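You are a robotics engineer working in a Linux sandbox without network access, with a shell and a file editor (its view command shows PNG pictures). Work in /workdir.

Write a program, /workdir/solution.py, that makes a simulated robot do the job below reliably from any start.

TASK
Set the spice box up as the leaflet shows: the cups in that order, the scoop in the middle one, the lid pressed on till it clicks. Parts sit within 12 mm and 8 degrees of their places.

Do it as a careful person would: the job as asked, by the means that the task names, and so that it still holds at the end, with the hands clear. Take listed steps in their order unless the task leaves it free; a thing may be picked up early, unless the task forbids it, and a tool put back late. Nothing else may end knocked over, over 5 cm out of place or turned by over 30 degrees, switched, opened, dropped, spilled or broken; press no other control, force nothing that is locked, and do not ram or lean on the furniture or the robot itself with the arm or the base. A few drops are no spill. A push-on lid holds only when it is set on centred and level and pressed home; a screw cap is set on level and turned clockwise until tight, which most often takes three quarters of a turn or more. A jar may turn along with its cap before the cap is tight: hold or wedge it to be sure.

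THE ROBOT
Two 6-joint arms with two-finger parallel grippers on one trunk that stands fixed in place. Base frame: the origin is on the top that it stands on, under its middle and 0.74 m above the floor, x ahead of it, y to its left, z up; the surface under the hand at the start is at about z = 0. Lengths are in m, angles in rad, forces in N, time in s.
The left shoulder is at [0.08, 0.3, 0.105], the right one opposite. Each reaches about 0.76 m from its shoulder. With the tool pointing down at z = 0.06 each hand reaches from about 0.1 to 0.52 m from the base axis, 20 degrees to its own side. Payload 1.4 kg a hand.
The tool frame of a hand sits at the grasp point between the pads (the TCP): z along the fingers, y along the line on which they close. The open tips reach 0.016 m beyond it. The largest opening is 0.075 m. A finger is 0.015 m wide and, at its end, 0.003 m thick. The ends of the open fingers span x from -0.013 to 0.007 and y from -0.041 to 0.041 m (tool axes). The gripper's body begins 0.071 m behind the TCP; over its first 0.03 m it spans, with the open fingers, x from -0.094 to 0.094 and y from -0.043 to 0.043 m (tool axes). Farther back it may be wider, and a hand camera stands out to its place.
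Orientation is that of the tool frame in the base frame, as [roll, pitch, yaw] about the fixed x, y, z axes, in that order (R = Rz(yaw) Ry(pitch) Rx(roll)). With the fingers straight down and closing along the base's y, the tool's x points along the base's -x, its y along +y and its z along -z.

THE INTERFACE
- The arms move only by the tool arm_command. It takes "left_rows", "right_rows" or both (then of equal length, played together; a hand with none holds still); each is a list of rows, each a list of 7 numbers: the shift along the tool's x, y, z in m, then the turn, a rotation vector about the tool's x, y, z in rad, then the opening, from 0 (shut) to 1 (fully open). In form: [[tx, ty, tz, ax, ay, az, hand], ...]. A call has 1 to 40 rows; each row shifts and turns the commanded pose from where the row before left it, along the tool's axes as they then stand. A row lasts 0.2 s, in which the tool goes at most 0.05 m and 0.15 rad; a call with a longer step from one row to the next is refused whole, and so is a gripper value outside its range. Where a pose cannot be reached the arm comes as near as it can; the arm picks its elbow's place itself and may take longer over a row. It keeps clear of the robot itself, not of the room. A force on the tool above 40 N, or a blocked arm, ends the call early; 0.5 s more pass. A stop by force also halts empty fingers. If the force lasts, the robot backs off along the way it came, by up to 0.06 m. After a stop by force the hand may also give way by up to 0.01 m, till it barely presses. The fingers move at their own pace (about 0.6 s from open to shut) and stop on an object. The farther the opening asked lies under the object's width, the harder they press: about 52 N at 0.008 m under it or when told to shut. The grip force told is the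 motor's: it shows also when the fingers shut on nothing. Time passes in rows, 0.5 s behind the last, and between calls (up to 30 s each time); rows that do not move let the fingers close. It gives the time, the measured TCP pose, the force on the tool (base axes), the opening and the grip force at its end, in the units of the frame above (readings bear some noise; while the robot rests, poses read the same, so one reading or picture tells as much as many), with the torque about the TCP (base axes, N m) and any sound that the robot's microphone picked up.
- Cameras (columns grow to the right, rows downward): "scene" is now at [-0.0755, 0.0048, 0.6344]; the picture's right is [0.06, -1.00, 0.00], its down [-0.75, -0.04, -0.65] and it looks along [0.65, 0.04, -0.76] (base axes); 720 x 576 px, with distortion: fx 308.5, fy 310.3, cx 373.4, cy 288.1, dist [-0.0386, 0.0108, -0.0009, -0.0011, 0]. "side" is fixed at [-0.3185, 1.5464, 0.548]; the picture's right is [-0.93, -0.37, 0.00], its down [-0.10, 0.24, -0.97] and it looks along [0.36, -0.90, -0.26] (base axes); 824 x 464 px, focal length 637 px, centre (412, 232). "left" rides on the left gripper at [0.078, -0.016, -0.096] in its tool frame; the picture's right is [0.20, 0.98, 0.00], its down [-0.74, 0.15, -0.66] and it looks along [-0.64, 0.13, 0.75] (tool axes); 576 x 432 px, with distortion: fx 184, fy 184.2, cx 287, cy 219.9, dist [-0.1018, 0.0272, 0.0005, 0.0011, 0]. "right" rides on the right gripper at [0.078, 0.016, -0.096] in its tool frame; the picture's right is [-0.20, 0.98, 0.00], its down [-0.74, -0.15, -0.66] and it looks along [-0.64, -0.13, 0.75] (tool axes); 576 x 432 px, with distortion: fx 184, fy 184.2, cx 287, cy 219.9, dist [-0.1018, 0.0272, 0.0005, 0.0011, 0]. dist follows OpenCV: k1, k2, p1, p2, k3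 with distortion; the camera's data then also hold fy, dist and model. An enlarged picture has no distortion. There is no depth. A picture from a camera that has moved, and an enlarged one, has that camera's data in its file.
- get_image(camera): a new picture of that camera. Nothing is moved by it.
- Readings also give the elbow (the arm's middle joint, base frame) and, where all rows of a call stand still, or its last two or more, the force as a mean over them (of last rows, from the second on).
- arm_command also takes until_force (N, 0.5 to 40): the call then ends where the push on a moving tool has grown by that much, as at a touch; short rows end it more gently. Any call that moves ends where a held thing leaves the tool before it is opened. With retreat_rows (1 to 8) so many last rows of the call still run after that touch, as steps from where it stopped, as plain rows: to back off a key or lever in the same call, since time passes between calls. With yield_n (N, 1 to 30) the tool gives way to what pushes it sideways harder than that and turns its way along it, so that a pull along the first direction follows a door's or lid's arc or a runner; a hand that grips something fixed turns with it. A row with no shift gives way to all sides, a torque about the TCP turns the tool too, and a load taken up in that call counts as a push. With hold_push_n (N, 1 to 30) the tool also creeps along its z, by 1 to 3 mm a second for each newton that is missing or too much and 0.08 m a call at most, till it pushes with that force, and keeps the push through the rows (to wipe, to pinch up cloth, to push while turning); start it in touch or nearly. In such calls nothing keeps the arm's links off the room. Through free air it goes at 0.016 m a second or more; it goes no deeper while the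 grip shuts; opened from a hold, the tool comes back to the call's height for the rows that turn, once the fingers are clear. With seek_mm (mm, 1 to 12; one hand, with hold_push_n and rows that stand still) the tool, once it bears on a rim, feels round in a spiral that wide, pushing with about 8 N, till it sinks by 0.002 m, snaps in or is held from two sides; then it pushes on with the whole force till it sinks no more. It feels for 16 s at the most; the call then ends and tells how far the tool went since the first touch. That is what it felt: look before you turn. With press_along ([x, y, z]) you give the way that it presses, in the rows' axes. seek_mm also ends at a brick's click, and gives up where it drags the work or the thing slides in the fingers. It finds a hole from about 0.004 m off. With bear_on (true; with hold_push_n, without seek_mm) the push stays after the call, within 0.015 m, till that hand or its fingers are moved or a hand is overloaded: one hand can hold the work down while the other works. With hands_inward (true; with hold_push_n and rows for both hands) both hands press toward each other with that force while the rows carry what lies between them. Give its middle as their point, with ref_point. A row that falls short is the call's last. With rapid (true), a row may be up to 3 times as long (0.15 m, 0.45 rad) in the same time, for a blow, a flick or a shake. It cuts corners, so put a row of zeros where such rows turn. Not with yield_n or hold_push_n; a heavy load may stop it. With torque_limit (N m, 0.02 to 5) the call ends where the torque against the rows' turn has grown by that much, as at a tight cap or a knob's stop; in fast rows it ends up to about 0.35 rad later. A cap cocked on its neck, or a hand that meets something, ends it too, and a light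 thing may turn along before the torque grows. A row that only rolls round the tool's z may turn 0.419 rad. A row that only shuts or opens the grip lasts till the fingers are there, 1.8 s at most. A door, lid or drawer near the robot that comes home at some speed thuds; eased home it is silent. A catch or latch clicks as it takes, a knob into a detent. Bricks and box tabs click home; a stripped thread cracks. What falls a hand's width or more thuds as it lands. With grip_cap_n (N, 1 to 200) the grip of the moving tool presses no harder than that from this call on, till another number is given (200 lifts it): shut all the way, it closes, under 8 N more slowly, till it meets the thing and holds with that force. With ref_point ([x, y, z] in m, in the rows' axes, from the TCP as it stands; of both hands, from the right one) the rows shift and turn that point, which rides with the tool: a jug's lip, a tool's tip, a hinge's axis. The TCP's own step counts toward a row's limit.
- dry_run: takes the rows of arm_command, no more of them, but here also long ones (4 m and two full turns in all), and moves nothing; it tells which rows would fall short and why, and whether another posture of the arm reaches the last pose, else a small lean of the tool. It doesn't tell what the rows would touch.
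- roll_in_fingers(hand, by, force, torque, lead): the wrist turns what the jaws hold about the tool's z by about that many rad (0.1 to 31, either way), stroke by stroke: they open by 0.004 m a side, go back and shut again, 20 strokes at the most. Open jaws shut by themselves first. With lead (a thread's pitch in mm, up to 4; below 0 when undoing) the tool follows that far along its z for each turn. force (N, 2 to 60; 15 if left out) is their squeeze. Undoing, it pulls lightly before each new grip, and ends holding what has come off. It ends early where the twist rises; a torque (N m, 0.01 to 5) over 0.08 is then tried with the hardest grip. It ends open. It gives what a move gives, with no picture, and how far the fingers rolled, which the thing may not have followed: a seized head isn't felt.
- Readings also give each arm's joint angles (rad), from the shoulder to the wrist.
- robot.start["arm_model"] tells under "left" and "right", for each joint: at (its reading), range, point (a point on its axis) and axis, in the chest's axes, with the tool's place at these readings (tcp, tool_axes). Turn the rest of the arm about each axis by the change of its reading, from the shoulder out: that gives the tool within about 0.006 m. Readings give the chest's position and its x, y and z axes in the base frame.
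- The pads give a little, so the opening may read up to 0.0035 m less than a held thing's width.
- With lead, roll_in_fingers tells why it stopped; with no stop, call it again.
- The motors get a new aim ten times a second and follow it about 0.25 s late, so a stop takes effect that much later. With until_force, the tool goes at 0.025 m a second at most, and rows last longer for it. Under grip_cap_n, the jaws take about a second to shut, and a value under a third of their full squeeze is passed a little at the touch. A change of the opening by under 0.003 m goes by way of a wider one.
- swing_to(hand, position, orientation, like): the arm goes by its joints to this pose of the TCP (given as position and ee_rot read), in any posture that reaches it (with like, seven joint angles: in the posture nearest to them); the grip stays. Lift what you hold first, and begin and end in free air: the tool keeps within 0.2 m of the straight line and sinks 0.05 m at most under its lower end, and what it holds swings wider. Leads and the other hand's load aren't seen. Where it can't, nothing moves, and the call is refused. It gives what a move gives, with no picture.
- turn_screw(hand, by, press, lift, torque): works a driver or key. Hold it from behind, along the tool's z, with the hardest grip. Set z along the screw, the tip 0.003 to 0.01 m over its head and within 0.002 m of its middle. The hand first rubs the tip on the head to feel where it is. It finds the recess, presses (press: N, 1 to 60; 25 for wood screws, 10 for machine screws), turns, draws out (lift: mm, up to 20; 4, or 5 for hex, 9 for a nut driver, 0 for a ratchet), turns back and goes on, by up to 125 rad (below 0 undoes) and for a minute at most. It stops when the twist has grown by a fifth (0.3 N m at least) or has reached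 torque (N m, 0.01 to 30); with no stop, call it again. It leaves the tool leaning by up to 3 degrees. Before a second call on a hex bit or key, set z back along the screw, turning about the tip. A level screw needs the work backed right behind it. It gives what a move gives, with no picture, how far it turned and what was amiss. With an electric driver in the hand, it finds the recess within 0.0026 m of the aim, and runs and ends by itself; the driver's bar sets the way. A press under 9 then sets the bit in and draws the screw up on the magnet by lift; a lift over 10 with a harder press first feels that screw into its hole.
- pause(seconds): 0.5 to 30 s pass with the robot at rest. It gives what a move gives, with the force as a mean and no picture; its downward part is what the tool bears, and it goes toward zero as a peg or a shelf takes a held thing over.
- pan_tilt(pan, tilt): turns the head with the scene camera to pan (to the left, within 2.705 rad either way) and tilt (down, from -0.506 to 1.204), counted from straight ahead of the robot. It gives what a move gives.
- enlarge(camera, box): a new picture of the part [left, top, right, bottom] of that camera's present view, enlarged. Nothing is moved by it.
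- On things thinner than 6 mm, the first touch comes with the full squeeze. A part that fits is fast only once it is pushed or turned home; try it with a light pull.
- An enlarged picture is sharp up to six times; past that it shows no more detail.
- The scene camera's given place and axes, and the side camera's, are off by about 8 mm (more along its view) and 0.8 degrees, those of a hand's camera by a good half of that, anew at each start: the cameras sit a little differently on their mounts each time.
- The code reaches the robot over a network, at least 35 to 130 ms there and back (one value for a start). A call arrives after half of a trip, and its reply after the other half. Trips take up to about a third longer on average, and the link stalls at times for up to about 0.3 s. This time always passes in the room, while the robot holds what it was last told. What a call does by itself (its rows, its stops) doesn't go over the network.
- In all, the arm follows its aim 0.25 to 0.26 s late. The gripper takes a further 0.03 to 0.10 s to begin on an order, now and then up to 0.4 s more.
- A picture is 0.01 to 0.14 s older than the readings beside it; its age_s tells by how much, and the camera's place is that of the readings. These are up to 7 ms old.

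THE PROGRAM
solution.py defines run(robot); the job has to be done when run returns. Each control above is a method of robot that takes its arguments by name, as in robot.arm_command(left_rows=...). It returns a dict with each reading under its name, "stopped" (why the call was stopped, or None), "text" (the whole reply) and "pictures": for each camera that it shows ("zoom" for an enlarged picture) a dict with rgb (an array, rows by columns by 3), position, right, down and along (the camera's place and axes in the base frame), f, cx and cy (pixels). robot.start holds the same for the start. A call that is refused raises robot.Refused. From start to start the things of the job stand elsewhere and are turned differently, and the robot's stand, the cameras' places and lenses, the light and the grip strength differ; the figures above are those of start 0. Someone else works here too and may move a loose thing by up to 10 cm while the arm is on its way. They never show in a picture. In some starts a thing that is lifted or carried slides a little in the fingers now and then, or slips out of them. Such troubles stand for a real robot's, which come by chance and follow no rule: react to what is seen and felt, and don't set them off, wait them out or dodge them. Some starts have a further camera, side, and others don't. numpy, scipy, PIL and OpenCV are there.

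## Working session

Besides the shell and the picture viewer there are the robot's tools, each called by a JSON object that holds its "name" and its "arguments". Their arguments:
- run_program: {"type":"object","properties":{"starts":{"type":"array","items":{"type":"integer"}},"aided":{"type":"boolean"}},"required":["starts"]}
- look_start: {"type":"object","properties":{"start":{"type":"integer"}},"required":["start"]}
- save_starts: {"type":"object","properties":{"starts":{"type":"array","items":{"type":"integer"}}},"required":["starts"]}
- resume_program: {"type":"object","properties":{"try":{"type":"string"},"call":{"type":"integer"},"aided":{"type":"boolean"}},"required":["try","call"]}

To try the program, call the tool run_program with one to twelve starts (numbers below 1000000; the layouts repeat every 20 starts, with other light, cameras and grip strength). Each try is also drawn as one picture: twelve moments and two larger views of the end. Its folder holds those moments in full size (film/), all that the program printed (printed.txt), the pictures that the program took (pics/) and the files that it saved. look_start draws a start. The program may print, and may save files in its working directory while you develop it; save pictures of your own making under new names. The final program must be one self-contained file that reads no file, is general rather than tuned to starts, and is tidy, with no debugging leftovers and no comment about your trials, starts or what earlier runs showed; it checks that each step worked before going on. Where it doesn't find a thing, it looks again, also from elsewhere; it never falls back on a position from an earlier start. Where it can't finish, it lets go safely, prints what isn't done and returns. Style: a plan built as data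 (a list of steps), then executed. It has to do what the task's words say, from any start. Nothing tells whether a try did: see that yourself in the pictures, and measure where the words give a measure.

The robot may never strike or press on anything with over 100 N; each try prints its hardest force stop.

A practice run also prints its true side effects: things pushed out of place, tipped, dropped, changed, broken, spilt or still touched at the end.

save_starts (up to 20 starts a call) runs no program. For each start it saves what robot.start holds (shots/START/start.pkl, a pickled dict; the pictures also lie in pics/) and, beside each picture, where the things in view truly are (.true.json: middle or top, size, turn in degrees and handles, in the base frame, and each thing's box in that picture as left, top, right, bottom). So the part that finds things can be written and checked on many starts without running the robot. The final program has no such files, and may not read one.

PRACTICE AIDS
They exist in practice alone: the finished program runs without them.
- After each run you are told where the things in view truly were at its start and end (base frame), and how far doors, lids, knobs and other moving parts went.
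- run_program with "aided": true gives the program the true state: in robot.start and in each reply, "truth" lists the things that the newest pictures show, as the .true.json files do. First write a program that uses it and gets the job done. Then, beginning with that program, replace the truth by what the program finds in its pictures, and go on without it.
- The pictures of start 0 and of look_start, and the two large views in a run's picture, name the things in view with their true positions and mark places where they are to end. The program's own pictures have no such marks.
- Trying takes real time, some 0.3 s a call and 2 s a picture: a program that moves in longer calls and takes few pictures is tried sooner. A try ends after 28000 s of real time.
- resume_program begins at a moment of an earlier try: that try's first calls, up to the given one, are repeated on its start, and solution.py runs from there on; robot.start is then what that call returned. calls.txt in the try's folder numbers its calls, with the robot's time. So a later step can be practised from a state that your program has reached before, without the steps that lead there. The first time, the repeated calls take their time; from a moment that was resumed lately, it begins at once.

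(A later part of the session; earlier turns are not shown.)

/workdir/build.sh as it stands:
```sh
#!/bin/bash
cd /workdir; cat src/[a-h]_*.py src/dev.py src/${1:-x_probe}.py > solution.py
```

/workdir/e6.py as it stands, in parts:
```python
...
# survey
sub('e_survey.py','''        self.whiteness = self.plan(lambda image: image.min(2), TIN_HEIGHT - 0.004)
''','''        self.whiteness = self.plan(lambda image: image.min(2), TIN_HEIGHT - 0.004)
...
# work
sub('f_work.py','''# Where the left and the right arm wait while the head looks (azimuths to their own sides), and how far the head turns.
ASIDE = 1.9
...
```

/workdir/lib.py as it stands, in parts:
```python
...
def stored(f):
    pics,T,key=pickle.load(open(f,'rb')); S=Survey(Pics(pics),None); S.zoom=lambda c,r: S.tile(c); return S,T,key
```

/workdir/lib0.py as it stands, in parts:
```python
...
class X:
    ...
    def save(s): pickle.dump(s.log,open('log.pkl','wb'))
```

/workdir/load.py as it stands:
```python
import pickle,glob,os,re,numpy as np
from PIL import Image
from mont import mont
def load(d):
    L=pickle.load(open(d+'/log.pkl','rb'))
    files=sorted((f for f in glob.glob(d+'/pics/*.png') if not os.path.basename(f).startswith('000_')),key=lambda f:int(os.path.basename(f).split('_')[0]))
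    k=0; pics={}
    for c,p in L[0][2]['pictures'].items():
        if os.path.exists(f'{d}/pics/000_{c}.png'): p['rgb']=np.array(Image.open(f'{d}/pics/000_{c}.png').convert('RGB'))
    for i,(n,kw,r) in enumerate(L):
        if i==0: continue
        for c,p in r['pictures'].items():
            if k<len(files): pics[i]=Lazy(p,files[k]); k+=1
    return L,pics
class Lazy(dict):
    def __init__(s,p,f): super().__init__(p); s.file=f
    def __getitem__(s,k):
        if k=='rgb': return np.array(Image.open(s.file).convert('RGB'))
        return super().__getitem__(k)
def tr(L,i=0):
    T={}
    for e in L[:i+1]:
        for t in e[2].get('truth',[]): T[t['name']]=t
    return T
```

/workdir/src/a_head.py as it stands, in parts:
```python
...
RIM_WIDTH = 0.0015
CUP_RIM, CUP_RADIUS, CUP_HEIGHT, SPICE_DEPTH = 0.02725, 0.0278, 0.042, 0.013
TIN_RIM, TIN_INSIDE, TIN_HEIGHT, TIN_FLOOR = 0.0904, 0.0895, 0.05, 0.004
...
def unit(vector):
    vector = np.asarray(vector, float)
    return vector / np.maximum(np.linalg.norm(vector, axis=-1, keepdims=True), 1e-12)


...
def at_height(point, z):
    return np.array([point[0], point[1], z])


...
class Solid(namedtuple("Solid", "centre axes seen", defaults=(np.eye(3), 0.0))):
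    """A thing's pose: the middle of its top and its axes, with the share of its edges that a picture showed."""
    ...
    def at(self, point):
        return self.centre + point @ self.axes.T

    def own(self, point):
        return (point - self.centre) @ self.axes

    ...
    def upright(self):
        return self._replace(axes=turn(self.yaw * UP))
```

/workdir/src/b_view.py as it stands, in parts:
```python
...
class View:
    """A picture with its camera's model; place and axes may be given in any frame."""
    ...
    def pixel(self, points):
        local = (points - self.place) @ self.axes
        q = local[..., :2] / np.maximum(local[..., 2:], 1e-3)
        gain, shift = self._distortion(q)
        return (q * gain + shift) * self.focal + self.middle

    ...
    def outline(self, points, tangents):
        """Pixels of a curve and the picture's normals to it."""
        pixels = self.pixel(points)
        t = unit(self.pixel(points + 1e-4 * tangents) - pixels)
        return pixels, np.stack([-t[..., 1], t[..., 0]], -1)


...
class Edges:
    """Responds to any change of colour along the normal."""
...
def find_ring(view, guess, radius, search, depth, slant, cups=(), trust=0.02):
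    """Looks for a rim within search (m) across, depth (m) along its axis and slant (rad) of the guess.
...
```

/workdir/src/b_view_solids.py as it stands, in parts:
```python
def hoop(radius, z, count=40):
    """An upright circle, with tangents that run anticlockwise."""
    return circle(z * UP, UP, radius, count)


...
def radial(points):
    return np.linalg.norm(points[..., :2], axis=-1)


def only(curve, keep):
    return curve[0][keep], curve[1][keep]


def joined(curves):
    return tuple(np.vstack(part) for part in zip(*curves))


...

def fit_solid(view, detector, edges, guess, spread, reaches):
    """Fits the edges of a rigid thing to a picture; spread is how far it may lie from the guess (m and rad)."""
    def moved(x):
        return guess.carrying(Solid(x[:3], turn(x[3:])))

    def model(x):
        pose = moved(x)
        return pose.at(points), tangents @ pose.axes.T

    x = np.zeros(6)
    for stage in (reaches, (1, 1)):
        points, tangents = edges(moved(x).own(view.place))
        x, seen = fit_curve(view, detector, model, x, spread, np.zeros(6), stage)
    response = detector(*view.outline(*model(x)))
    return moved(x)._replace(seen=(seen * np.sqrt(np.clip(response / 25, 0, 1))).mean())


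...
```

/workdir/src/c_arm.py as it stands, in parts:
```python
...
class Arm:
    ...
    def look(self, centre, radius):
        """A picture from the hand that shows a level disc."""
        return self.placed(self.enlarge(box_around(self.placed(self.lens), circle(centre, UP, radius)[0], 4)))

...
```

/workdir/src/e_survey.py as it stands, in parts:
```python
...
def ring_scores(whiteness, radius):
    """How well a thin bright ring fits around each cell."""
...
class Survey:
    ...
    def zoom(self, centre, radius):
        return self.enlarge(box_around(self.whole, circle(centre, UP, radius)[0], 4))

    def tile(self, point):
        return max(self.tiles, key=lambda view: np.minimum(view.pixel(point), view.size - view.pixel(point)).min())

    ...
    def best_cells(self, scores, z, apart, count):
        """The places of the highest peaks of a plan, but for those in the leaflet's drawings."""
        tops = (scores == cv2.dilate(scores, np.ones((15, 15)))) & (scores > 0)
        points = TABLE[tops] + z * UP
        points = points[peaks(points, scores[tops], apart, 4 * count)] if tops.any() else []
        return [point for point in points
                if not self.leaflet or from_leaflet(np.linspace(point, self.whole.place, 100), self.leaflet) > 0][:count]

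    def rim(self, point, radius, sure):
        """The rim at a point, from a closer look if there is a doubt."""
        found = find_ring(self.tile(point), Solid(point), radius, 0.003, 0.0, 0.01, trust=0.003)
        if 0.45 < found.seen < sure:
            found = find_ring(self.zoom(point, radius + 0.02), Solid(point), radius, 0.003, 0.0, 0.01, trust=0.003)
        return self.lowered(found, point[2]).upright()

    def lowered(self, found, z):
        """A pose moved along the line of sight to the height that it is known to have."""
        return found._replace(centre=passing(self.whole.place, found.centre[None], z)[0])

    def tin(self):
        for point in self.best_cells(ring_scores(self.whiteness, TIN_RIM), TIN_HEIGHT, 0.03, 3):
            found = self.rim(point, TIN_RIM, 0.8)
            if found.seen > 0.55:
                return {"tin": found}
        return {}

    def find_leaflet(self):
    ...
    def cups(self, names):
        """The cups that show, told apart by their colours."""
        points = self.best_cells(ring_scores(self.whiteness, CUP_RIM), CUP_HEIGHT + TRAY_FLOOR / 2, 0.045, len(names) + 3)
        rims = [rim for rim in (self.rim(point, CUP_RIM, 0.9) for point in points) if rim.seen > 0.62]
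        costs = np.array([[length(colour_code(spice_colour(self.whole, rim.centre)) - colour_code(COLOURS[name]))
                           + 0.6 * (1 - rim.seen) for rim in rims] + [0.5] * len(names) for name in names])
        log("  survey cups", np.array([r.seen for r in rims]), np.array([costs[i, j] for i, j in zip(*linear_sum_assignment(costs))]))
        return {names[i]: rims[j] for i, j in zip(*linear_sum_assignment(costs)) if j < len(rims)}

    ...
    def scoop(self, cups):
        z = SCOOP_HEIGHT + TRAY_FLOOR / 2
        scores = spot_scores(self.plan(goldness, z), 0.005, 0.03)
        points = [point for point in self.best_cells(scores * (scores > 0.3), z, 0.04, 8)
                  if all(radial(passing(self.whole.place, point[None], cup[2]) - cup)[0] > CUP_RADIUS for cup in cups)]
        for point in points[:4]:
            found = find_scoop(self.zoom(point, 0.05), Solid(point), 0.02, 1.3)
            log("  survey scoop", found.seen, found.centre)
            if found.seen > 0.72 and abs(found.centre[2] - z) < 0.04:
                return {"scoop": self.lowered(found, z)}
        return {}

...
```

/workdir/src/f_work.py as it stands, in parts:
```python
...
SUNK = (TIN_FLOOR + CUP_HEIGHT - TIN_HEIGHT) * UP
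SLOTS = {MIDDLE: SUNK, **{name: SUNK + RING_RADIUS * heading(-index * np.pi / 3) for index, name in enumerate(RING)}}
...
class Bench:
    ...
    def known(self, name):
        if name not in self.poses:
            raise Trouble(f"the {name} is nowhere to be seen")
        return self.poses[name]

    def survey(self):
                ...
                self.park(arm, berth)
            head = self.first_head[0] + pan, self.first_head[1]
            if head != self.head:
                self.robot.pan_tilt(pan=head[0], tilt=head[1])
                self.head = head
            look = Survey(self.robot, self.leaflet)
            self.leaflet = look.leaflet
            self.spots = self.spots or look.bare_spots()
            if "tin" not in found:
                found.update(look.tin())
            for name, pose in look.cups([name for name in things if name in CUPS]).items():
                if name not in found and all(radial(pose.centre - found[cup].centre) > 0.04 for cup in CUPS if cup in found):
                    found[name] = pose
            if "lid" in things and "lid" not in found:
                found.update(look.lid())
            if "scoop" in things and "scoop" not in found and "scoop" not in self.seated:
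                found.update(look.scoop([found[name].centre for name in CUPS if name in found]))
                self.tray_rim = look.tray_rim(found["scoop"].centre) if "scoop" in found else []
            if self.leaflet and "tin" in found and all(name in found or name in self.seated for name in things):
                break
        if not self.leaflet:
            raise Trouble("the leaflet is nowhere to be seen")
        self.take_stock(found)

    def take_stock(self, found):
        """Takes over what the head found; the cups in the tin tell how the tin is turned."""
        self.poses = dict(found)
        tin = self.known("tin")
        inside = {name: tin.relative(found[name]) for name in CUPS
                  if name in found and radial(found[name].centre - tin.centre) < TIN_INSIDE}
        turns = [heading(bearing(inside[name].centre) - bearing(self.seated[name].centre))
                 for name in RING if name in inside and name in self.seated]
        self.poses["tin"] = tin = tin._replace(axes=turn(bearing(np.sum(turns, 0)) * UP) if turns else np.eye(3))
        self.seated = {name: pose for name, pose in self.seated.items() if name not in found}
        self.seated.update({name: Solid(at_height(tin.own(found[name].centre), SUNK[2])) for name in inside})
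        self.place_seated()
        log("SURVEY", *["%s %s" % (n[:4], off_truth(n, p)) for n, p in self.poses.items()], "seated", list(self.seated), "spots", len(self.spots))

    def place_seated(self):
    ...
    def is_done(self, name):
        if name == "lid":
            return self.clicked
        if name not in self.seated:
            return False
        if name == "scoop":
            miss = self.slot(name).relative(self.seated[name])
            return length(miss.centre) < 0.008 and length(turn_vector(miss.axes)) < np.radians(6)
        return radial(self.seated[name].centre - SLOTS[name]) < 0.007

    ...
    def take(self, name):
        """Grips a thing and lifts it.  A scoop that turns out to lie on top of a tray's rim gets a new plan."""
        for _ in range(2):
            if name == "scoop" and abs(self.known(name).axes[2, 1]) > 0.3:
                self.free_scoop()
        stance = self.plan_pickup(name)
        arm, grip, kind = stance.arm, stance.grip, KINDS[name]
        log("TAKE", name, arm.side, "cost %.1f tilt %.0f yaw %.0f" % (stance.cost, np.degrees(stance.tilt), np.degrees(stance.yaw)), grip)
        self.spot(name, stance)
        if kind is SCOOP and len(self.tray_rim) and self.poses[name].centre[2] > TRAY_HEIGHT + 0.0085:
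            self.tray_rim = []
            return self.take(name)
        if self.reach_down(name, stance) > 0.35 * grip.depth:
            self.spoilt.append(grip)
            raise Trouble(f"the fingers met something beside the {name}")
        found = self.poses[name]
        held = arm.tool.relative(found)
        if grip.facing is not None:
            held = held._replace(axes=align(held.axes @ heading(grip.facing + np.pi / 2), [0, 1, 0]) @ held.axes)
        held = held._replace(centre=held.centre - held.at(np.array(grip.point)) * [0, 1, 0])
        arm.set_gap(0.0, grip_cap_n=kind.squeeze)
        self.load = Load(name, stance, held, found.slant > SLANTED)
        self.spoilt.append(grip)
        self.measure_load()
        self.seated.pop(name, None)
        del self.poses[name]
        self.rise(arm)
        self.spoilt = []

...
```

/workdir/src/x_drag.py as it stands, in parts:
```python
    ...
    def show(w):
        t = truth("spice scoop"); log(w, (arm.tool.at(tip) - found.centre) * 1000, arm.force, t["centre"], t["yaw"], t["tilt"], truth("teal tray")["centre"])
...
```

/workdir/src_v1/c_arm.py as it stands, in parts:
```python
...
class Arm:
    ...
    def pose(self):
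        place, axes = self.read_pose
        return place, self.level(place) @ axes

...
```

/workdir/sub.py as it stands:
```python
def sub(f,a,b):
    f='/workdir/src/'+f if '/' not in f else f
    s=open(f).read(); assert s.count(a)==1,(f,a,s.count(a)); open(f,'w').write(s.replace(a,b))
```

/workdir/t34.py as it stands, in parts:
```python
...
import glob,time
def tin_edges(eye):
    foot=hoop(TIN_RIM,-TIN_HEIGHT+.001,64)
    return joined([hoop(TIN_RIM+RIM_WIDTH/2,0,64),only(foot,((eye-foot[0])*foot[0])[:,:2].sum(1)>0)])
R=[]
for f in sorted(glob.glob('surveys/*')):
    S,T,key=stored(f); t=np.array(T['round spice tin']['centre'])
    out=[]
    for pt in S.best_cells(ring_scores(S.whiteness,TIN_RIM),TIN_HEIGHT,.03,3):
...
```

View /tmp/a.png

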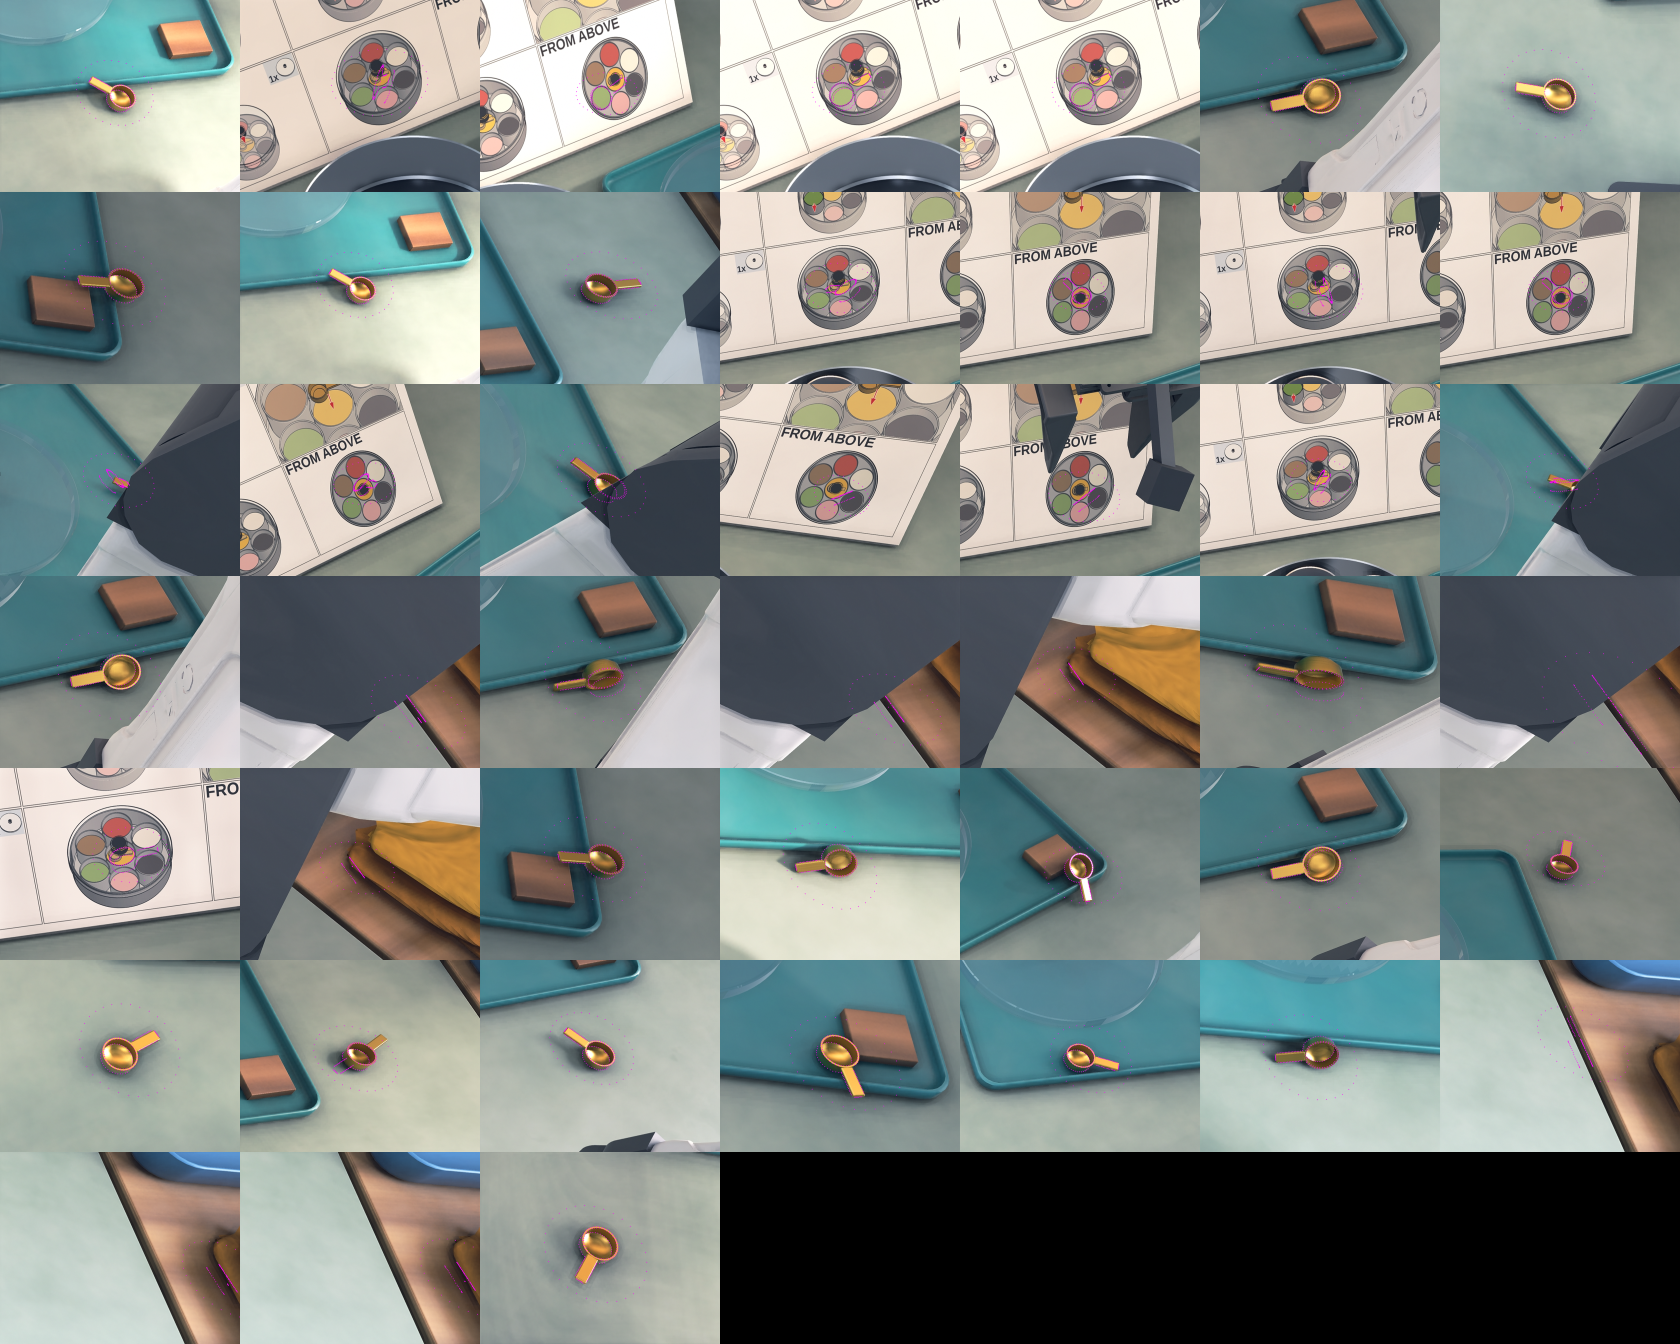

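```bash
cd /workdir && cat > t37.py <<'E'
from lib import *
ims=[]
for d,k0,name in (('runs/024_start13',74,'red chilli cup'),('runs/018_start8',194,None)):
    L,p=load(d)
    ks=[i for i,e in enumerate(L[:-6]) if i>k0 and e[0]=='get_image' and all(L[i+j][0]=='enlarge' for j in range(1,7))]
    for k in ks[:2]:
        T=tr(L,k+6)
        for n,t in T.items():
            if n.endswith(' cup') and t['tilt']>20:
                print(d,k,t)
                c=np.array(t['centre'])
                vs=[View(p[k+j]) for j in range(1,7)]
                v=max(vs,key=lambda view: np.minimum(view.pixel(c), view.size - view.pixel(c)).min())
                q=v.pixel(c).astype(int); im=np.pad(v.image.astype(np.uint8),((150,150),(150,150),(0,0)))[q[1]+50:q[1]+250,q[0]+50:q[0]+250]
                ims.append(cv2.resize(im,(400,400),interpolation=cv2.INTER_CUBIC))
Image.fromarray(np.hstack(ims)).save('/tmp/a.png')
E
python t37.py; grep -h -B3 -A6 "held thing" runs/0{22,24,28}_*/log.txt | grep -E "STOPPED|SURVEY|TAKE|DELIVER" | cut -c1-170 | head -50
```

```text
runs/024_start13 78 {'name': 'red chilli cup', 'centre': [0.436, 0.02, 0.031], 'size': [0.057, 0.055, 0.042], 'yaw': -83.0, 'tilt': 166, 'foot_top_z': [0.003, 0.059]}
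runs/024_start13 91 {'name': 'red chilli cup', 'centre': [0.436, 0.02, 0.031], 'size': [0.057, 0.055, 0.042], 'yaw': -83.0, 'tilt': 166, 'foot_top_z': [0.003, 0.059]}
runs/018_start8 198 {'name': 'mustard seed cup', 'centre': [0.721, -0.037, 0.028], 'size': [0.057, 0.055, 0.042], 'yaw': 178.0, 'tilt': 89, 'foot_top_z': [-0.005, 0.061]}
runs/018_start8 218 {'name': 'mustard seed cup', 'centre': [0.721, -0.037, 0.028], 'size': [0.057, 0.055, 0.042], 'yaw': 178.0, 'tilt': 89, 'foot_top_z': [-0.005, 0.061]}
[168 249s] STOPPED stopped in row 8 (left hand): the held thing left the tool; the commanded pose is now the measured one
[182 258s] SURVEY tin [-17  20   0] turm [-15  20   0] chil [-16  21   0] coco [-17  22   0] must [-15  21   0] pink [-18  19   2] card [-12  20  -2] cumi [-10  21  -2] l
[182 258s] TAKE pink salt left cost 1.4 tilt 25 yaw -10 Grip(cost=0.6, point=(0, 0, 0), depth=0.012, facing=None, slide=0, width=0.055, opening=0.072)
[514 737s] STOPPED stopped in row 9 (right hand): the held thing left the tool; the commanded pose is now the measured one
[526 745s] SURVEY tin [-17  20   0] turm [-15  20   0] chil [-16  21   0] coco [-17  22   0] must [-15  21   0] pink [-14  20   0] card [-13  19   0] cumi [-14  20   0] l
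[526 745s] TAKE lid right cost 4.0 tilt 20 yaw 10 Grip(cost=0, point=(0, 0, 0), depth=0.017, facing=None, slide=0, width=0.032, opening=0.055)
[535 766s] STOPPED stopped in row 9 (right hand): the held thing left the tool; the commanded pose is now the measured one
[548 773s] SURVEY tin [-17  20   0] turm [-15  20   0] chil [-16  21   0] coco [-17  22   0] must [-15  21   0] pink [-14  20   0] card [-13  19   0] cumi [-14  20   0] l
[548 773s] TAKE lid right cost 8.0 tilt 20 yaw 10 Grip(cost=0, point=(0, 0, 0), depth=0.017, facing=None, slide=0, width=0.032, opening=0.055)
[73 146s] DELIVER chilli cost 0.0 yaw 0
[74 148s] STOPPED stopped in row 10 (right hand): the held thing left the tool; the commanded pose is now the measured one
[1124 582s] STOPPED stopped in row 8 (left hand): the held thing left the tool; the commanded pose is now the measured one
[1138 594s] SURVEY tin [-1  1  0] turm [2 0 0] chil [2 0 0] coco [3 0 0] must [2 1 0] pink [ 0  0 -2] card [0 1 2] cumi [-1 -2 -2] lid [ 2  0 -1] seated ['turmeric', 'chi
[1138 594s] TAKE pink salt left cost 0.9 tilt 20 yaw 0 Grip(cost=0.6, point=(0, 0, 0), depth=0.012, facing=None, slide=0, width=0.055, opening=0.072)
[291 400s] DELIVER cumin cost 3.4 yaw 60
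[292 404s] STOPPED stopped in row 12 (left hand): the held thing left the tool; the commanded pose is now the measured one
[304 416s] SURVEY tin [ 7 12  0] turm [ 9 12  0] chil [ 9 11  0] coco [ 9 12  0] must [ 9 12  0] pink [10 11  0] card [10 11  0] cumi [11 11 -2] lid [ 6 15 -1] seated ['t
[304 416s] TAKE cumin left cost 5.1 tilt 8 yaw -20 Grip(cost=0, point=(0, 0, 0), depth=0.012, facing=None, slide=0.004, width=0.055, opening=0.072)
[315 460s] STOPPED stopped in row 8 (left hand): the held thing left the tool; the commanded pose is now the measured one
[329 471s] SURVEY tin [ 7 12  0] turm [ 9 12  0] chil [ 9 11  0] coco [ 9 12  0] must [ 9 12  0] pink [10 11  0] card [10 11  0] cumi [11 11 -2] lid [ 6 15 -1] seated ['t
[329 471s] TAKE cumin left cost 6.6 tilt 30 yaw -20 Grip(cost=1.6, point=(0, 0, 0), depth=0.012, facing=None, slide=-0.004, width=0.055, opening=0.072)
```

View /tmp/a.png

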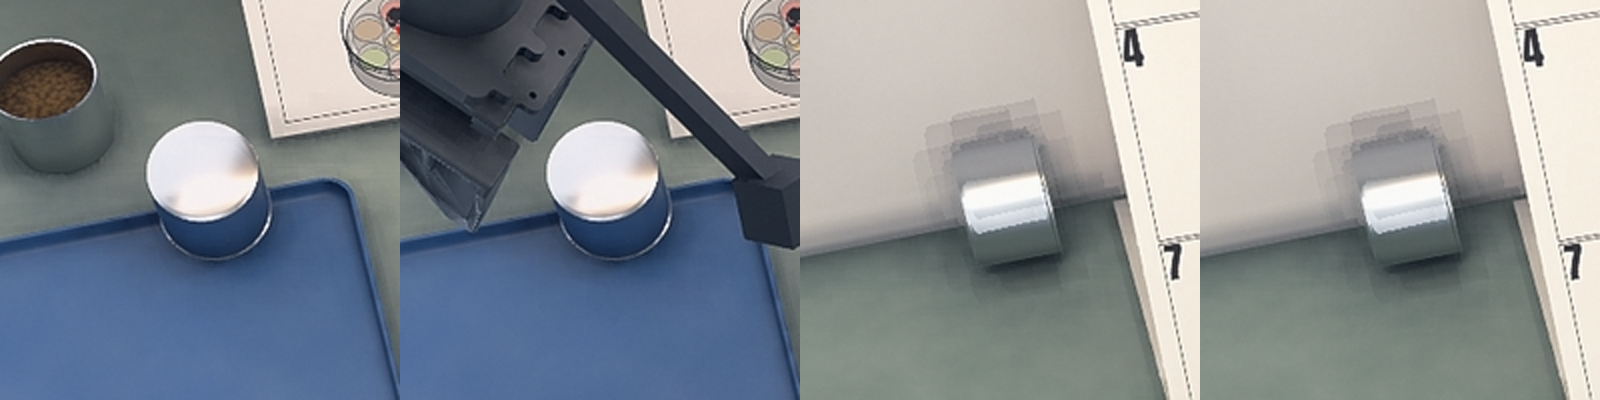

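```bash
cd /workdir && cat > /tmp/e1.py <<'E'
from sub import sub
sub('b_view_solids.py','''def fit_solid(view''','''def tin_edges(eye):
    """The outer edge of the tin's rim, and the near side of its foot."""
    foot = hoop(TIN_RIM, 0.001 - TIN_HEIGHT, 64)
    return joined([hoop(TIN_RIM + RIM_WIDTH / 2, 0.0, 64), only(foot, ((eye - foot[0]) * foot[0])[:, :2].sum(1) > 0)])


def fit_solid(view''')
sub('e_survey.py','''    def rim(self, point, radius, sure):
        """The rim at a point, from a closer look if there is a doubt."""
        found = find_ring(self.tile(point), Solid(point), radius, 0.003, 0.0, 0.01, trust=0.003)
        if 0.45 < found.seen < sure:
            found = find_ring(self.zoom(point, radius + 0.02), Solid(point), radius, 0.003, 0.0, 0.01, trust=0.003)
        return self.lowered(found, point[2]).upright()
''','''    def cup_rim(self, point):
        """The rim at a point, from a closer look if there is a doubt."""
        found = find_ring(self.tile(point), Solid(point), CUP_RIM, 0.003, 0.0, 0.01, trust=0.003)
        if 0.45 < found.seen < 0.9:
            found = find_ring(self.zoom(point, CUP_RIM + 0.02), Solid(point), CUP_RIM, 0.003, 0.0, 0.01, trust=0.003)
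        return self.lowered(found, point[2]).upright()
''')
sub('e_survey.py','''(self.rim(point, CUP_RIM, 0.9) for point in points)''','''map(self.cup_rim, points)''')
sub('e_survey.py','''    def tin(self):
        for point in self.best_cells(ring_scores(self.whiteness, TIN_RIM), TIN_HEIGHT, 0.03, 3):
            found = self.rim(point, TIN_RIM, 0.8)
            if found.seen > 0.55:
                return {"tin": found}
        return {}
''','''    def tin(self, lid):
        """The tin, by its bright rim and its outline.  Where the lid lies, more of them must show."""
        fits = []
        for point in self.best_cells(ring_scores(self.whiteness, TIN_RIM), TIN_HEIGHT, 0.03, 3):
            view = self.tile(point)
            rim = find_ring(view, Solid(point), TIN_RIM, 0.016, 0.0, 0.01, trust=0.003).upright()
            body = fit_solid(view, Edges(view.image, 2.0), tin_edges, rim, [0.003] * 3 + [0.01, 0.01, 1e-6], (2, 1))
            doubt = 0.15 if lid and radial(lid.centre - rim.centre) < 0.06 else 0.0
            fits.append(self.lowered(rim, TIN_HEIGHT)._replace(seen=(rim.seen + body.seen) / 2 - doubt))
        log("  survey tin", np.array([fit.seen for fit in fits]))
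        return {"tin": fit for fit in sorted(fits, key=lambda fit: fit.seen) if fit.seen > 0.45}
''')
sub('e_survey.py','''            if found.seen > 0.72 and abs(found.centre[2] - z) < 0.04:''','''            if found.seen > 0.72 and abs(found.centre[2] - z) < 0.04 and found.normal @ unit(self.whole.place - point) > 0.25:''')
sub('f_work.py','''            if "tin" not in found:
                found.update(look.tin())
            for name, pose''','''            for name, pose''')
sub('f_work.py','''                found.update(look.lid())
''','''                found.update(look.lid())
            if "tin" not in found:
                found.update(look.tin(found.get("lid")))
''')
sub('f_work.py','''        self.seated = {name: pose for name, pose in self.seated.items() if name not in found}
        self.seated.update({name: Solid(at_height(tin.own(found[name].centre), SUNK[2])) for name in inside})
''','''        self.seated = {name: pose for name, pose in self.seated.items()
                       if name not in found or radial(tin.at(pose.centre) - found[name].centre) < 0.008}
        for name in inside:
            self.seated.setdefault(name, Solid(at_height(tin.own(found[name].centre), SUNK[2])))
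''')
sub('f_work.py','''- SLOTS[name]) < 0.007''','''- SLOTS[name]) < 0.009''')
sub('f_work.py','''abs(self.known(name).axes[2, 1]) > 0.3:''','''0.3 < abs(self.known(name).axes[2, 1]) < 0.76:''')
E
python /tmp/e1.py && cat > t38.py <<'E'
from lib import *
import glob,time
def log(*a): pass
import lib; lib.log=log
bad=0
for f in sorted(glob.glob('surveys/*')):
    S,T,key=stored(f); t=np.array(T['round spice tin']['centre'])
    lid=S.lid().get('lid'); r=S.tin(lid).get('tin')
    if r is None or radial(r.centre-t)>.035 or r.seen<.56: print(f,key[0],r and (round(r.seen,2),np.round((r.centre-t)*1000)), lid is not None,flush=True)
E
time python t38.py
```

```text
surveys/028_start12_29.pkl 0 (np.float64(0.5), array([11., -9., 25.])) True
surveys/028_start12_369.pkl 7 (np.float64(0.51), array([  7., -11.,  25.])) True
surveys/028_start12_385.pkl 7 (np.float64(0.52), array([10., -8., 25.])) True
surveys/028_start12_43.pkl 0 (np.float64(0.53), array([11., -9., 25.])) True
surveys/028_start17_291.pkl 7 (np.float64(0.54), array([13., -4., 25.])) True
surveys/028_start17_309.pkl 7 None True
surveys/028_start17_39.pkl 0 (np.float64(0.47), array([11., -8., 25.])) True
surveys/028_start17_492.pkl 7 (np.float64(0.52), array([13., -4., 25.])) True
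real	5m12.932s
user	5m39.257s
sys	0m9.428s
```

```bash
cd /workdir && ./build.sh
```

```text
(no output)
```

{"name": "run_program", "arguments": {"starts": [22,24,25,26,28,29,40,37], "aided": true}}

```text
start 22: the program ran to its end; ended at 608 s after 375 calls; force stops 0; side effects: none; picture: runs/029_start22/film.png
truly, at the start (base frame, m): round spice tin middle [0.373, 0.037, 0.025], turned -88.0 degrees; turmeric cup middle [0.237, 0.537, 0.021], turned 144.0 degrees; red chilli cup middle [0.606, 0.316, 0.021], turned -6.0 degrees; coconut cup middle [0.174, 0.357, 0.021], turned -167.0 degrees; mustard seed cup middle [0.442, 0.505, 0.021], turned 114.0 degrees; pink salt cup middle [0.165, 0.263, 0.021], turned -129.0 degrees; cardamom cup middle [0.189, 0.148, 0.021], turned 71.0 degrees; cumin cup middle [0.372, 0.269, 0.025], turned 105.0 degrees; spice scoop middle [0.221, -0.164, 0.006], turned 8.0 degrees; spice tin lid middle [0.396, -0.207, 0.023], turned -91.0 degrees; teal tray middle [0.378, -0.237, 0.006], turned -91.0 degrees; blue tray middle [0.369, 0.335, 0.006], turned -90.0 degrees; blue basket middle [0.414, -0.688, 0.018], turned 0.0 degrees; leaflet middle [0.641, 0.04, 0.133], turned -92.0 degrees; folded yellow t-shirt middle [0.187, -0.655, 0.01], turned -91.0 degrees; folded yellow t-shirt middle [0.183, -0.659, 0.03], turned -89.0 degrees
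truly, at the end (base frame, m): round spice tin middle [0.373, 0.037, 0.025], turned -88.0 degrees; turmeric cup middle [0.371, 0.038, 0.025], turned 39.0 degrees; red chilli cup middle [0.429, 0.036, 0.025], turned 4.0 degrees; coconut cup middle [0.398, -0.013, 0.025], turned 143.0 degrees; mustard seed cup middle [0.34, -0.014, 0.025], turned 114.0 degrees; pink salt cup middle [0.312, 0.04, 0.025], turned 171.0 degrees; cardamom cup middle [0.344, 0.091, 0.025], turned -19.0 degrees; cumin cup middle [0.402, 0.088, 0.025], turned 174.0 degrees; spice scoop middle [0.37, 0.037, 0.039], turned -91.0 degrees; spice tin lid middle [0.373, 0.037, 0.06], turned -58.0 degrees
The spice box is set up.

start 24: the program ran to its end; ended at 626 s after 330 calls; force stops 0; side effects: none; picture: runs/029_start24/film.png
truly, at the start (base frame, m): round spice tin middle [0.368, -0.155, 0.025], turned -96.0 degrees; turmeric cup middle [0.102, 0.126, 0.021], turned -134.0 degrees; red chilli cup middle [0.591, 0.155, 0.021], turned 140.0 degrees; coconut cup middle [0.372, 0.093, 0.025], turned 113.0 degrees; mustard seed cup middle [0.155, 0.025, 0.021], turned 175.0 degrees; pink salt cup middle [0.414, 0.211, 0.025], turned 112.0 degrees; cardamom cup middle [0.316, 0.234, 0.025], turned 4.0 degrees; cumin cup middle [0.196, 0.128, 0.021], turned -141.0 degrees; spice scoop middle [0.171, -0.233, 0.006], turned -110.0 degrees; spice tin lid middle [0.359, -0.395, 0.023], turned -166.0 degrees; teal tray middle [0.385, -0.429, 0.006], turned -83.0 degrees; blue tray middle [0.369, 0.135, 0.006], turned -90.0 degrees; leaflet middle [0.652, -0.125, 0.133], turned -90.0 degrees
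truly, at the end (base frame, m): round spice tin middle [0.368, -0.155, 0.025], turned -96.0 degrees; turmeric cup middle [0.368, -0.154, 0.025], turned 156.0 degrees; red chilli cup middle [0.424, -0.154, 0.025], turned 121.0 degrees; coconut cup middle [0.4, -0.206, 0.025], turned -5.0 degrees; mustard seed cup middle [0.338, -0.204, 0.025], turned 145.0 degrees; pink salt cup middle [0.31, -0.154, 0.025], turned 102.0 degrees; cardamom cup middle [0.34, -0.105, 0.025], turned -66.0 degrees; cumin cup middle [0.399, -0.102, 0.025], turned -131.0 degrees; spice scoop middle [0.369, -0.151, 0.039], turned -90.0 degrees; spice tin lid middle [0.368, -0.155, 0.06], turned -116.0 degrees
The spice box is set up.

start 25: the program ran to its end; ended at 753 s after 690 calls; force stops 0; side effects: none; picture: runs/029_start25/film.png
truly, at the start (base frame, m): round spice tin middle [0.378, -0.036, 0.025], turned -87.0 degrees; turmeric cup middle [0.377, 0.317, 0.025], turned 47.0 degrees; red chilli cup middle [0.481, 0.267, 0.025], turned -171.0 degrees; coconut cup middle [0.422, 0.146, 0.025], turned -136.0 degrees; mustard seed cup middle [0.19, 0.101, 0.021], turned -97.0 degrees; pink salt cup middle [0.391, 0.429, 0.021], turned -157.0 degrees; cardamom cup middle [0.291, 0.209, 0.025], turned -15.0 degrees; cumin cup middle [0.161, 0.251, 0.021], turned 108.0 degrees; spice scoop middle [0.251, -0.204, 0.01], turned -126.0 degrees; spice tin lid middle [0.391, -0.333, 0.023], turned 82.0 degrees; teal tray middle [0.363, -0.308, 0.006], turned -93.0 degrees; blue tray middle [0.389, 0.225, 0.006], turned -90.0 degrees; leaflet middle [0.649, 0.0, 0.133], turned -90.0 degrees
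truly, at the end (base frame, m): round spice tin middle [0.378, -0.035, 0.025], turned -86.0 degrees; turmeric cup middle [0.379, -0.036, 0.025], turned -2.0 degrees; red chilli cup middle [0.438, -0.036, 0.025], turned -171.0 degrees; coconut cup middle [0.406, -0.087, 0.025], turned 174.0 degrees; mustard seed cup middle [0.346, -0.087, 0.025], turned -141.0 degrees; pink salt cup middle [0.319, -0.036, 0.025], turned 154.0 degrees; cardamom cup middle [0.349, 0.017, 0.025], turned -75.0 degrees; cumin cup middle [0.408, 0.014, 0.025], turned 148.0 degrees; spice scoop middle [0.378, -0.036, 0.039], turned -95.0 degrees; spice tin lid middle [0.378, -0.035, 0.06], turned 131.0 degrees
Trouble at 'put the coconut cup in its place': the left arm was stopped as it rose: stopped in row 8 (left hand): the held thing left the tool; the commanded pose is now the measured one.
The spice box is set up.

start 26: the program ran to its end; ended at 707 s after 384 calls; force stops 0; side effects: none; picture: runs/029_start26/film.png
truly, at the start (base frame, m): round spice tin middle [0.379, -0.055, 0.025], turned -176.0 degrees; turmeric cup middle [0.61, 0.298, 0.021], turned 131.0 degrees; red chilli cup middle [0.422, 0.442, 0.021], turned -61.0 degrees; coconut cup middle [0.364, 0.19, 0.025], turned 12.0 degrees; mustard seed cup middle [0.203, 0.216, 0.021], turned -179.0 degrees; pink salt cup middle [0.462, 0.144, 0.025], turned 177.0 degrees; cardamom cup middle [0.194, 0.094, 0.021], turned -71.0 degrees; cumin cup middle [0.373, 0.302, 0.025], turned 26.0 degrees; spice scoop middle [0.154, -0.162, 0.006], turned 82.0 degrees; spice tin lid middle [0.411, -0.363, 0.023], turned 165.0 degrees; blue tray middle [0.369, 0.235, 0.006], turned -90.0 degrees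; teal tray middle [0.378, -0.339, 0.006], turned -84.0 degrees; leaflet middle [0.639, 0.007, 0.133], turned -91.0 degrees; tea masala tin middle [0.429, 0.342, -0.281], turned -96.0 degrees; sev box middle [0.326, 0.342, -0.293], turned -87.0 degrees
truly, at the end (base frame, m): round spice tin middle [0.379, -0.055, 0.025], turned -176.0 degrees; turmeric cup middle [0.381, -0.056, 0.025], turned 81.0 degrees; red chilli cup middle [0.44, -0.056, 0.025], turned -91.0 degrees; coconut cup middle [0.408, -0.109, 0.025], turned -59.0 degrees; mustard seed cup middle [0.345, -0.106, 0.025], turned 161.0 degrees; pink salt cup middle [0.32, -0.054, 0.025], turned 167.0 degrees; cardamom cup middle [0.351, -0.003, 0.025], turned -101.0 degrees; cumin cup middle [0.41, -0.006, 0.025], turned -94.0 degrees; spice scoop middle [0.381, -0.055, 0.039], turned -92.0 degrees; spice tin lid middle [0.379, -0.055, 0.06], turned -145.0 degrees
Trouble at 'put the coconut cup in its place': the hand's camera does not find the coconut where it was.
The spice box is set up.

start 28: the program ran to its end; ended at 1258 s after 986 calls; force stops 0; side effects: none; picture: runs/029_start28/film.png
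truly, at the start (base frame, m): round spice tin middle [0.345, -0.274, 0.025], turned -90.0 degrees; turmeric cup middle [0.402, 0.215, 0.021], turned 44.0 degrees; red chilli cup middle [0.323, 0.105, 0.025], turned -178.0 degrees; coconut cup middle [0.176, -0.086, 0.021], turned -17.0 degrees; mustard seed cup middle [0.546, 0.073, 0.021], turned -165.0 degrees; pink salt cup middle [0.447, 0.021, 0.025], turned 93.0 degrees; cardamom cup middle [0.118, 0.025, 0.021], turned -24.0 degrees; cumin cup middle [0.459, -0.068, 0.025], turned 162.0 degrees; spice scoop middle [0.157, -0.503, 0.006], turned -179.0 degrees; spice tin lid middle [0.385, -0.536, 0.023], turned 2.0 degrees; leaflet middle [0.637, -0.296, 0.133], turned -92.0 degrees; teal tray middle [0.372, -0.535, 0.006], turned -90.0 degrees; blue tray middle [0.369, 0.035, 0.006], turned -90.0 degrees; laddu box middle [0.326, 0.238, -0.296], turned -87.0 degrees
truly, at the end (base frame, m): round spice tin middle [0.345, -0.274, 0.025], turned -90.0 degrees; turmeric cup middle [0.345, -0.274, 0.025], turned -37.0 degrees; red chilli cup middle [0.405, -0.273, 0.025], turned 135.0 degrees; coconut cup middle [0.375, -0.325, 0.025], turned -146.0 degrees; mustard seed cup middle [0.319, -0.325, 0.025], turned 178.0 degrees; pink salt cup middle [0.287, -0.274, 0.025], turned 32.0 degrees; cardamom cup middle [0.216, 0.006, 0.027], turned -21.0 degrees; cumin cup middle [0.459, -0.068, 0.025], turned 162.0 degrees; spice scoop middle [0.157, -0.503, 0.006], turned -179.0 degrees; spice tin lid middle [0.385, -0.536, 0.023], turned 2.0 degrees
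Trouble at 'put the mustard cup in its place': the hand's camera does not find the mustard where it was.
Trouble at 'put the cardamom cup in its place': the right arm was stopped on its way: stopped in row 9 (right hand): the held thing left the tool; the commanded pose is now the measured one.
Trouble at 'put the cardamom cup in its place': the cardamom is nowhere to be seen.
Trouble at 'put the cardamom cup in its place': the cardamom is nowhere to be seen.
Trouble at 'put the cardamom cup in its place': the cardamom is nowhere to be seen.
Trouble at 'put the cardamom cup in its place': the cardamom is nowhere to be seen.
Trouble at 'put the cardamom cup in its place': the cardamom is nowhere to be seen.
Not done: put the cardamom cup in its place; put the cumin cup in its place; lay the scoop in the middle cup; press the lid on till it clicks.

start 29: the program ran to its end; ended at 777 s after 445 calls; force stops 1, the hardest at 47 N; side effects: none; picture: runs/029_start29/film.png
truly, at the start (base frame, m): round spice tin middle [0.323, -0.035, 0.025], turned 178.0 degrees; turmeric cup middle [0.466, 0.3, 0.025], turned 134.0 degrees; red chilli cup middle [0.468, 0.156, 0.025], turned 157.0 degrees; coconut cup middle [0.328, 0.145, 0.025], turned -115.0 degrees; mustard seed cup middle [0.294, 0.228, 0.025], turned 171.0 degrees; pink salt cup middle [0.362, 0.42, 0.021], turned 148.0 degrees; cardamom cup middle [0.173, 0.19, 0.021], turned 124.0 degrees; cumin cup middle [0.476, 0.025, 0.021], turned 32.0 degrees; spice scoop middle [0.197, -0.216, 0.006], turned 105.0 degrees; spice tin lid middle [0.382, -0.265, 0.023], turned -89.0 degrees; teal tray middle [0.365, -0.295, 0.006], turned -89.0 degrees; blue tray middle [0.369,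 0.235, 0.006], turned -90.0 degrees; leaflet middle [0.634, 0.008, 0.133], turned -90.0 degrees
truly, at the end (base frame, m): round spice tin middle [0.323, -0.035, 0.025], turned 178.0 degrees; turmeric cup middle [0.323, -0.034, 0.025], turned 84.0 degrees; red chilli cup middle [0.381, -0.035, 0.025], turned 178.0 degrees; coconut cup middle [0.35, -0.086, 0.025], turned -154.0 degrees; mustard seed cup middle [0.29, -0.083, 0.025], turned 91.0 degrees; pink salt cup middle [0.263, -0.031, 0.025], turned 98.0 degrees; cardamom cup middle [0.293, 0.017, 0.025], turned 94.0 degrees; cumin cup middle [0.352, 0.015, 0.025], turned -58.0 degrees; spice scoop middle [0.322, -0.034, 0.039], turned -91.0 degrees; spice tin lid middle [0.323, -0.035, 0.06], turned -49.0 degrees
Trouble at 'put the cardamom cup in its place': the left arm was stopped as it rose: stopped in row 8 (left hand): the held thing left the tool; the commanded pose is now the measured one.
Trouble at 'lay the scoop in the middle cup': the hand is blocked over the scoop.
The spice box is set up.

start 40: the program ran to its end; ended at 407 s after 342 calls; force stops 0; side effects: cup turmeric is still touched; picture: runs/029_start40/film.png
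truly, at the start (base frame, m): round spice tin middle [0.354, -0.034, 0.025], turned -4.0 degrees; turmeric cup middle [0.578, 0.2, 0.021], turned -34.0 degrees; red chilli cup middle [0.416, 0.182, 0.025], turned 29.0 degrees; coconut cup middle [0.307, 0.278, 0.025], turned -102.0 degrees; mustard seed cup middle [0.283, 0.173, 0.025], turned 108.0 degrees; pink salt cup middle [0.43, 0.407, 0.021], turned -5.0 degrees; cardamom cup middle [0.176, 0.184, 0.021], turned 138.0 degrees; cumin cup middle [0.393, 0.281, 0.025], turned 33.0 degrees; spice scoop middle [0.221, -0.277, 0.008], turned 94.0 degrees; spice tin lid middle [0.378, -0.29, 0.023], turned -89.0 degrees; blue tray middle [0.369, 0.235, 0.006], turned -90.0 degrees; teal tray middle [0.361, -0.32, 0.006], turned -89.0 degrees; leaflet middle [0.64, -0.116, 0.133], turned -90.0 degrees
truly, at the end (base frame, m): round spice tin middle [0.341, -0.099, 0.025], turned 12.0 degrees; turmeric cup middle [0.274, 0.274, 0.064], turned -154.0 degrees; red chilli cup middle [0.382, 0.177, 0.025], turned 41.0 degrees; coconut cup middle [0.235, 0.338, 0.025], turned -121.0 degrees; mustard seed cup middle [0.223, 0.281, 0.025], turned -55.0 degrees; pink salt cup middle [0.43, 0.407, 0.021], turned -5.0 degrees; cardamom cup middle [0.166, 0.184, 0.021], turned 135.0 degrees; cumin cup middle [0.36, 0.276, 0.025], turned 58.0 degrees; spice scoop middle [0.222, -0.277, 0.007], turned 96.0 degrees; spice tin lid middle [0.381, -0.3, 0.023], turned -89.0 degrees; blue tray middle [0.323, 0.238, 0.006], turned -90.0 degrees
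Trouble at 'put the turmeric cup in its place': the hand's camera does not find the tin where it was.
Trouble at 'put the turmeric cup in its place': the hand's camera does not find the tin where it was.
Trouble at 'put the turmeric cup in its place': the hand's camera does not find the tin where it was.
Trouble at 'put the turmeric cup in its place': the tin is no longer under the hand.
Trouble at 'put the turmeric cup in its place': the hand's camera does not find the tin where it was.
Trouble at 'put the turmeric cup in its place': the hand's camera does not find the tin where it was.
Trouble while clearing the hands: the turmeric did not come down on the table.
Not done: put the turmeric cup in its place; put the chilli cup in its place; put the coconut cup in its place; put the mustard cup in its place; put the pink salt cup in its place; put the cardamom cup in its place; put the cumin cup in its place; lay the scoop in the middle cup; press the lid on till it clicks.

start 37: the program ran to its end; ended at 737 s after 359 calls; force stops 0; side effects: none; picture: runs/029_start37/film.png
truly, at the start (base frame, m): round spice tin middle [0.415, -0.033, 0.025], turned -99.0 degrees; turmeric cup middle [0.27, 0.327, 0.025], turned 130.0 degrees; red chilli cup middle [0.566, 0.268, 0.021], turned 61.0 degrees; coconut cup middle [0.27, 0.205, 0.025], turned -121.0 degrees; mustard seed cup middle [0.228, 0.007, 0.021], turned -112.0 degrees; pink salt cup middle [0.439, 0.319, 0.025], turned 83.0 degrees; cardamom cup middle [0.354, 0.317, 0.025], turned -84.0 degrees; cumin cup middle [0.403, 0.131, 0.025], turned 75.0 degrees; spice scoop middle [0.242, -0.374, 0.01], turned -178.0 degrees; spice tin lid middle [0.393, -0.294, 0.023],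 turned -99.0 degrees; teal tray middle [0.371, -0.321, 0.006], turned -99.0 degrees; blue tray middle [0.369, 0.235, 0.006], turned -90.0 degrees; leaflet middle [0.645, -0.011, 0.133], turned -90.0 degrees
truly, at the end (base frame, m): round spice tin middle [0.415, -0.033, 0.025], turned -99.0 degrees; turmeric cup middle [0.414, -0.033, 0.025], turned 40.0 degrees; red chilli cup middle [0.473, -0.033, 0.025], turned 50.0 degrees; coconut cup middle [0.443, -0.084, 0.025], turned 139.0 degrees; mustard seed cup middle [0.386, -0.084, 0.025], turned -142.0 degrees; pink salt cup middle [0.354, -0.035, 0.025], turned 63.0 degrees; cardamom cup middle [0.384, 0.018, 0.025], turned -164.0 degrees; cumin cup middle [0.443, 0.02, 0.025], turned 63.0 degrees; spice scoop middle [0.414, -0.033, 0.039], turned -88.0 degrees; spice tin lid middle [0.415, -0.033, 0.06], turned -59.0 degrees
truly, parts that move: brown carton front bottom flap turns from 90 (shut) to 0 (open) degrees: 0 at the start, 0 to 0 on the way, 0 at the end; brown carton right bottom flap turns from 90 (shut) to 0 (open) degrees: -0 at the start, -0 to -0 on the way, -0 at the end
The spice box is set up.
```

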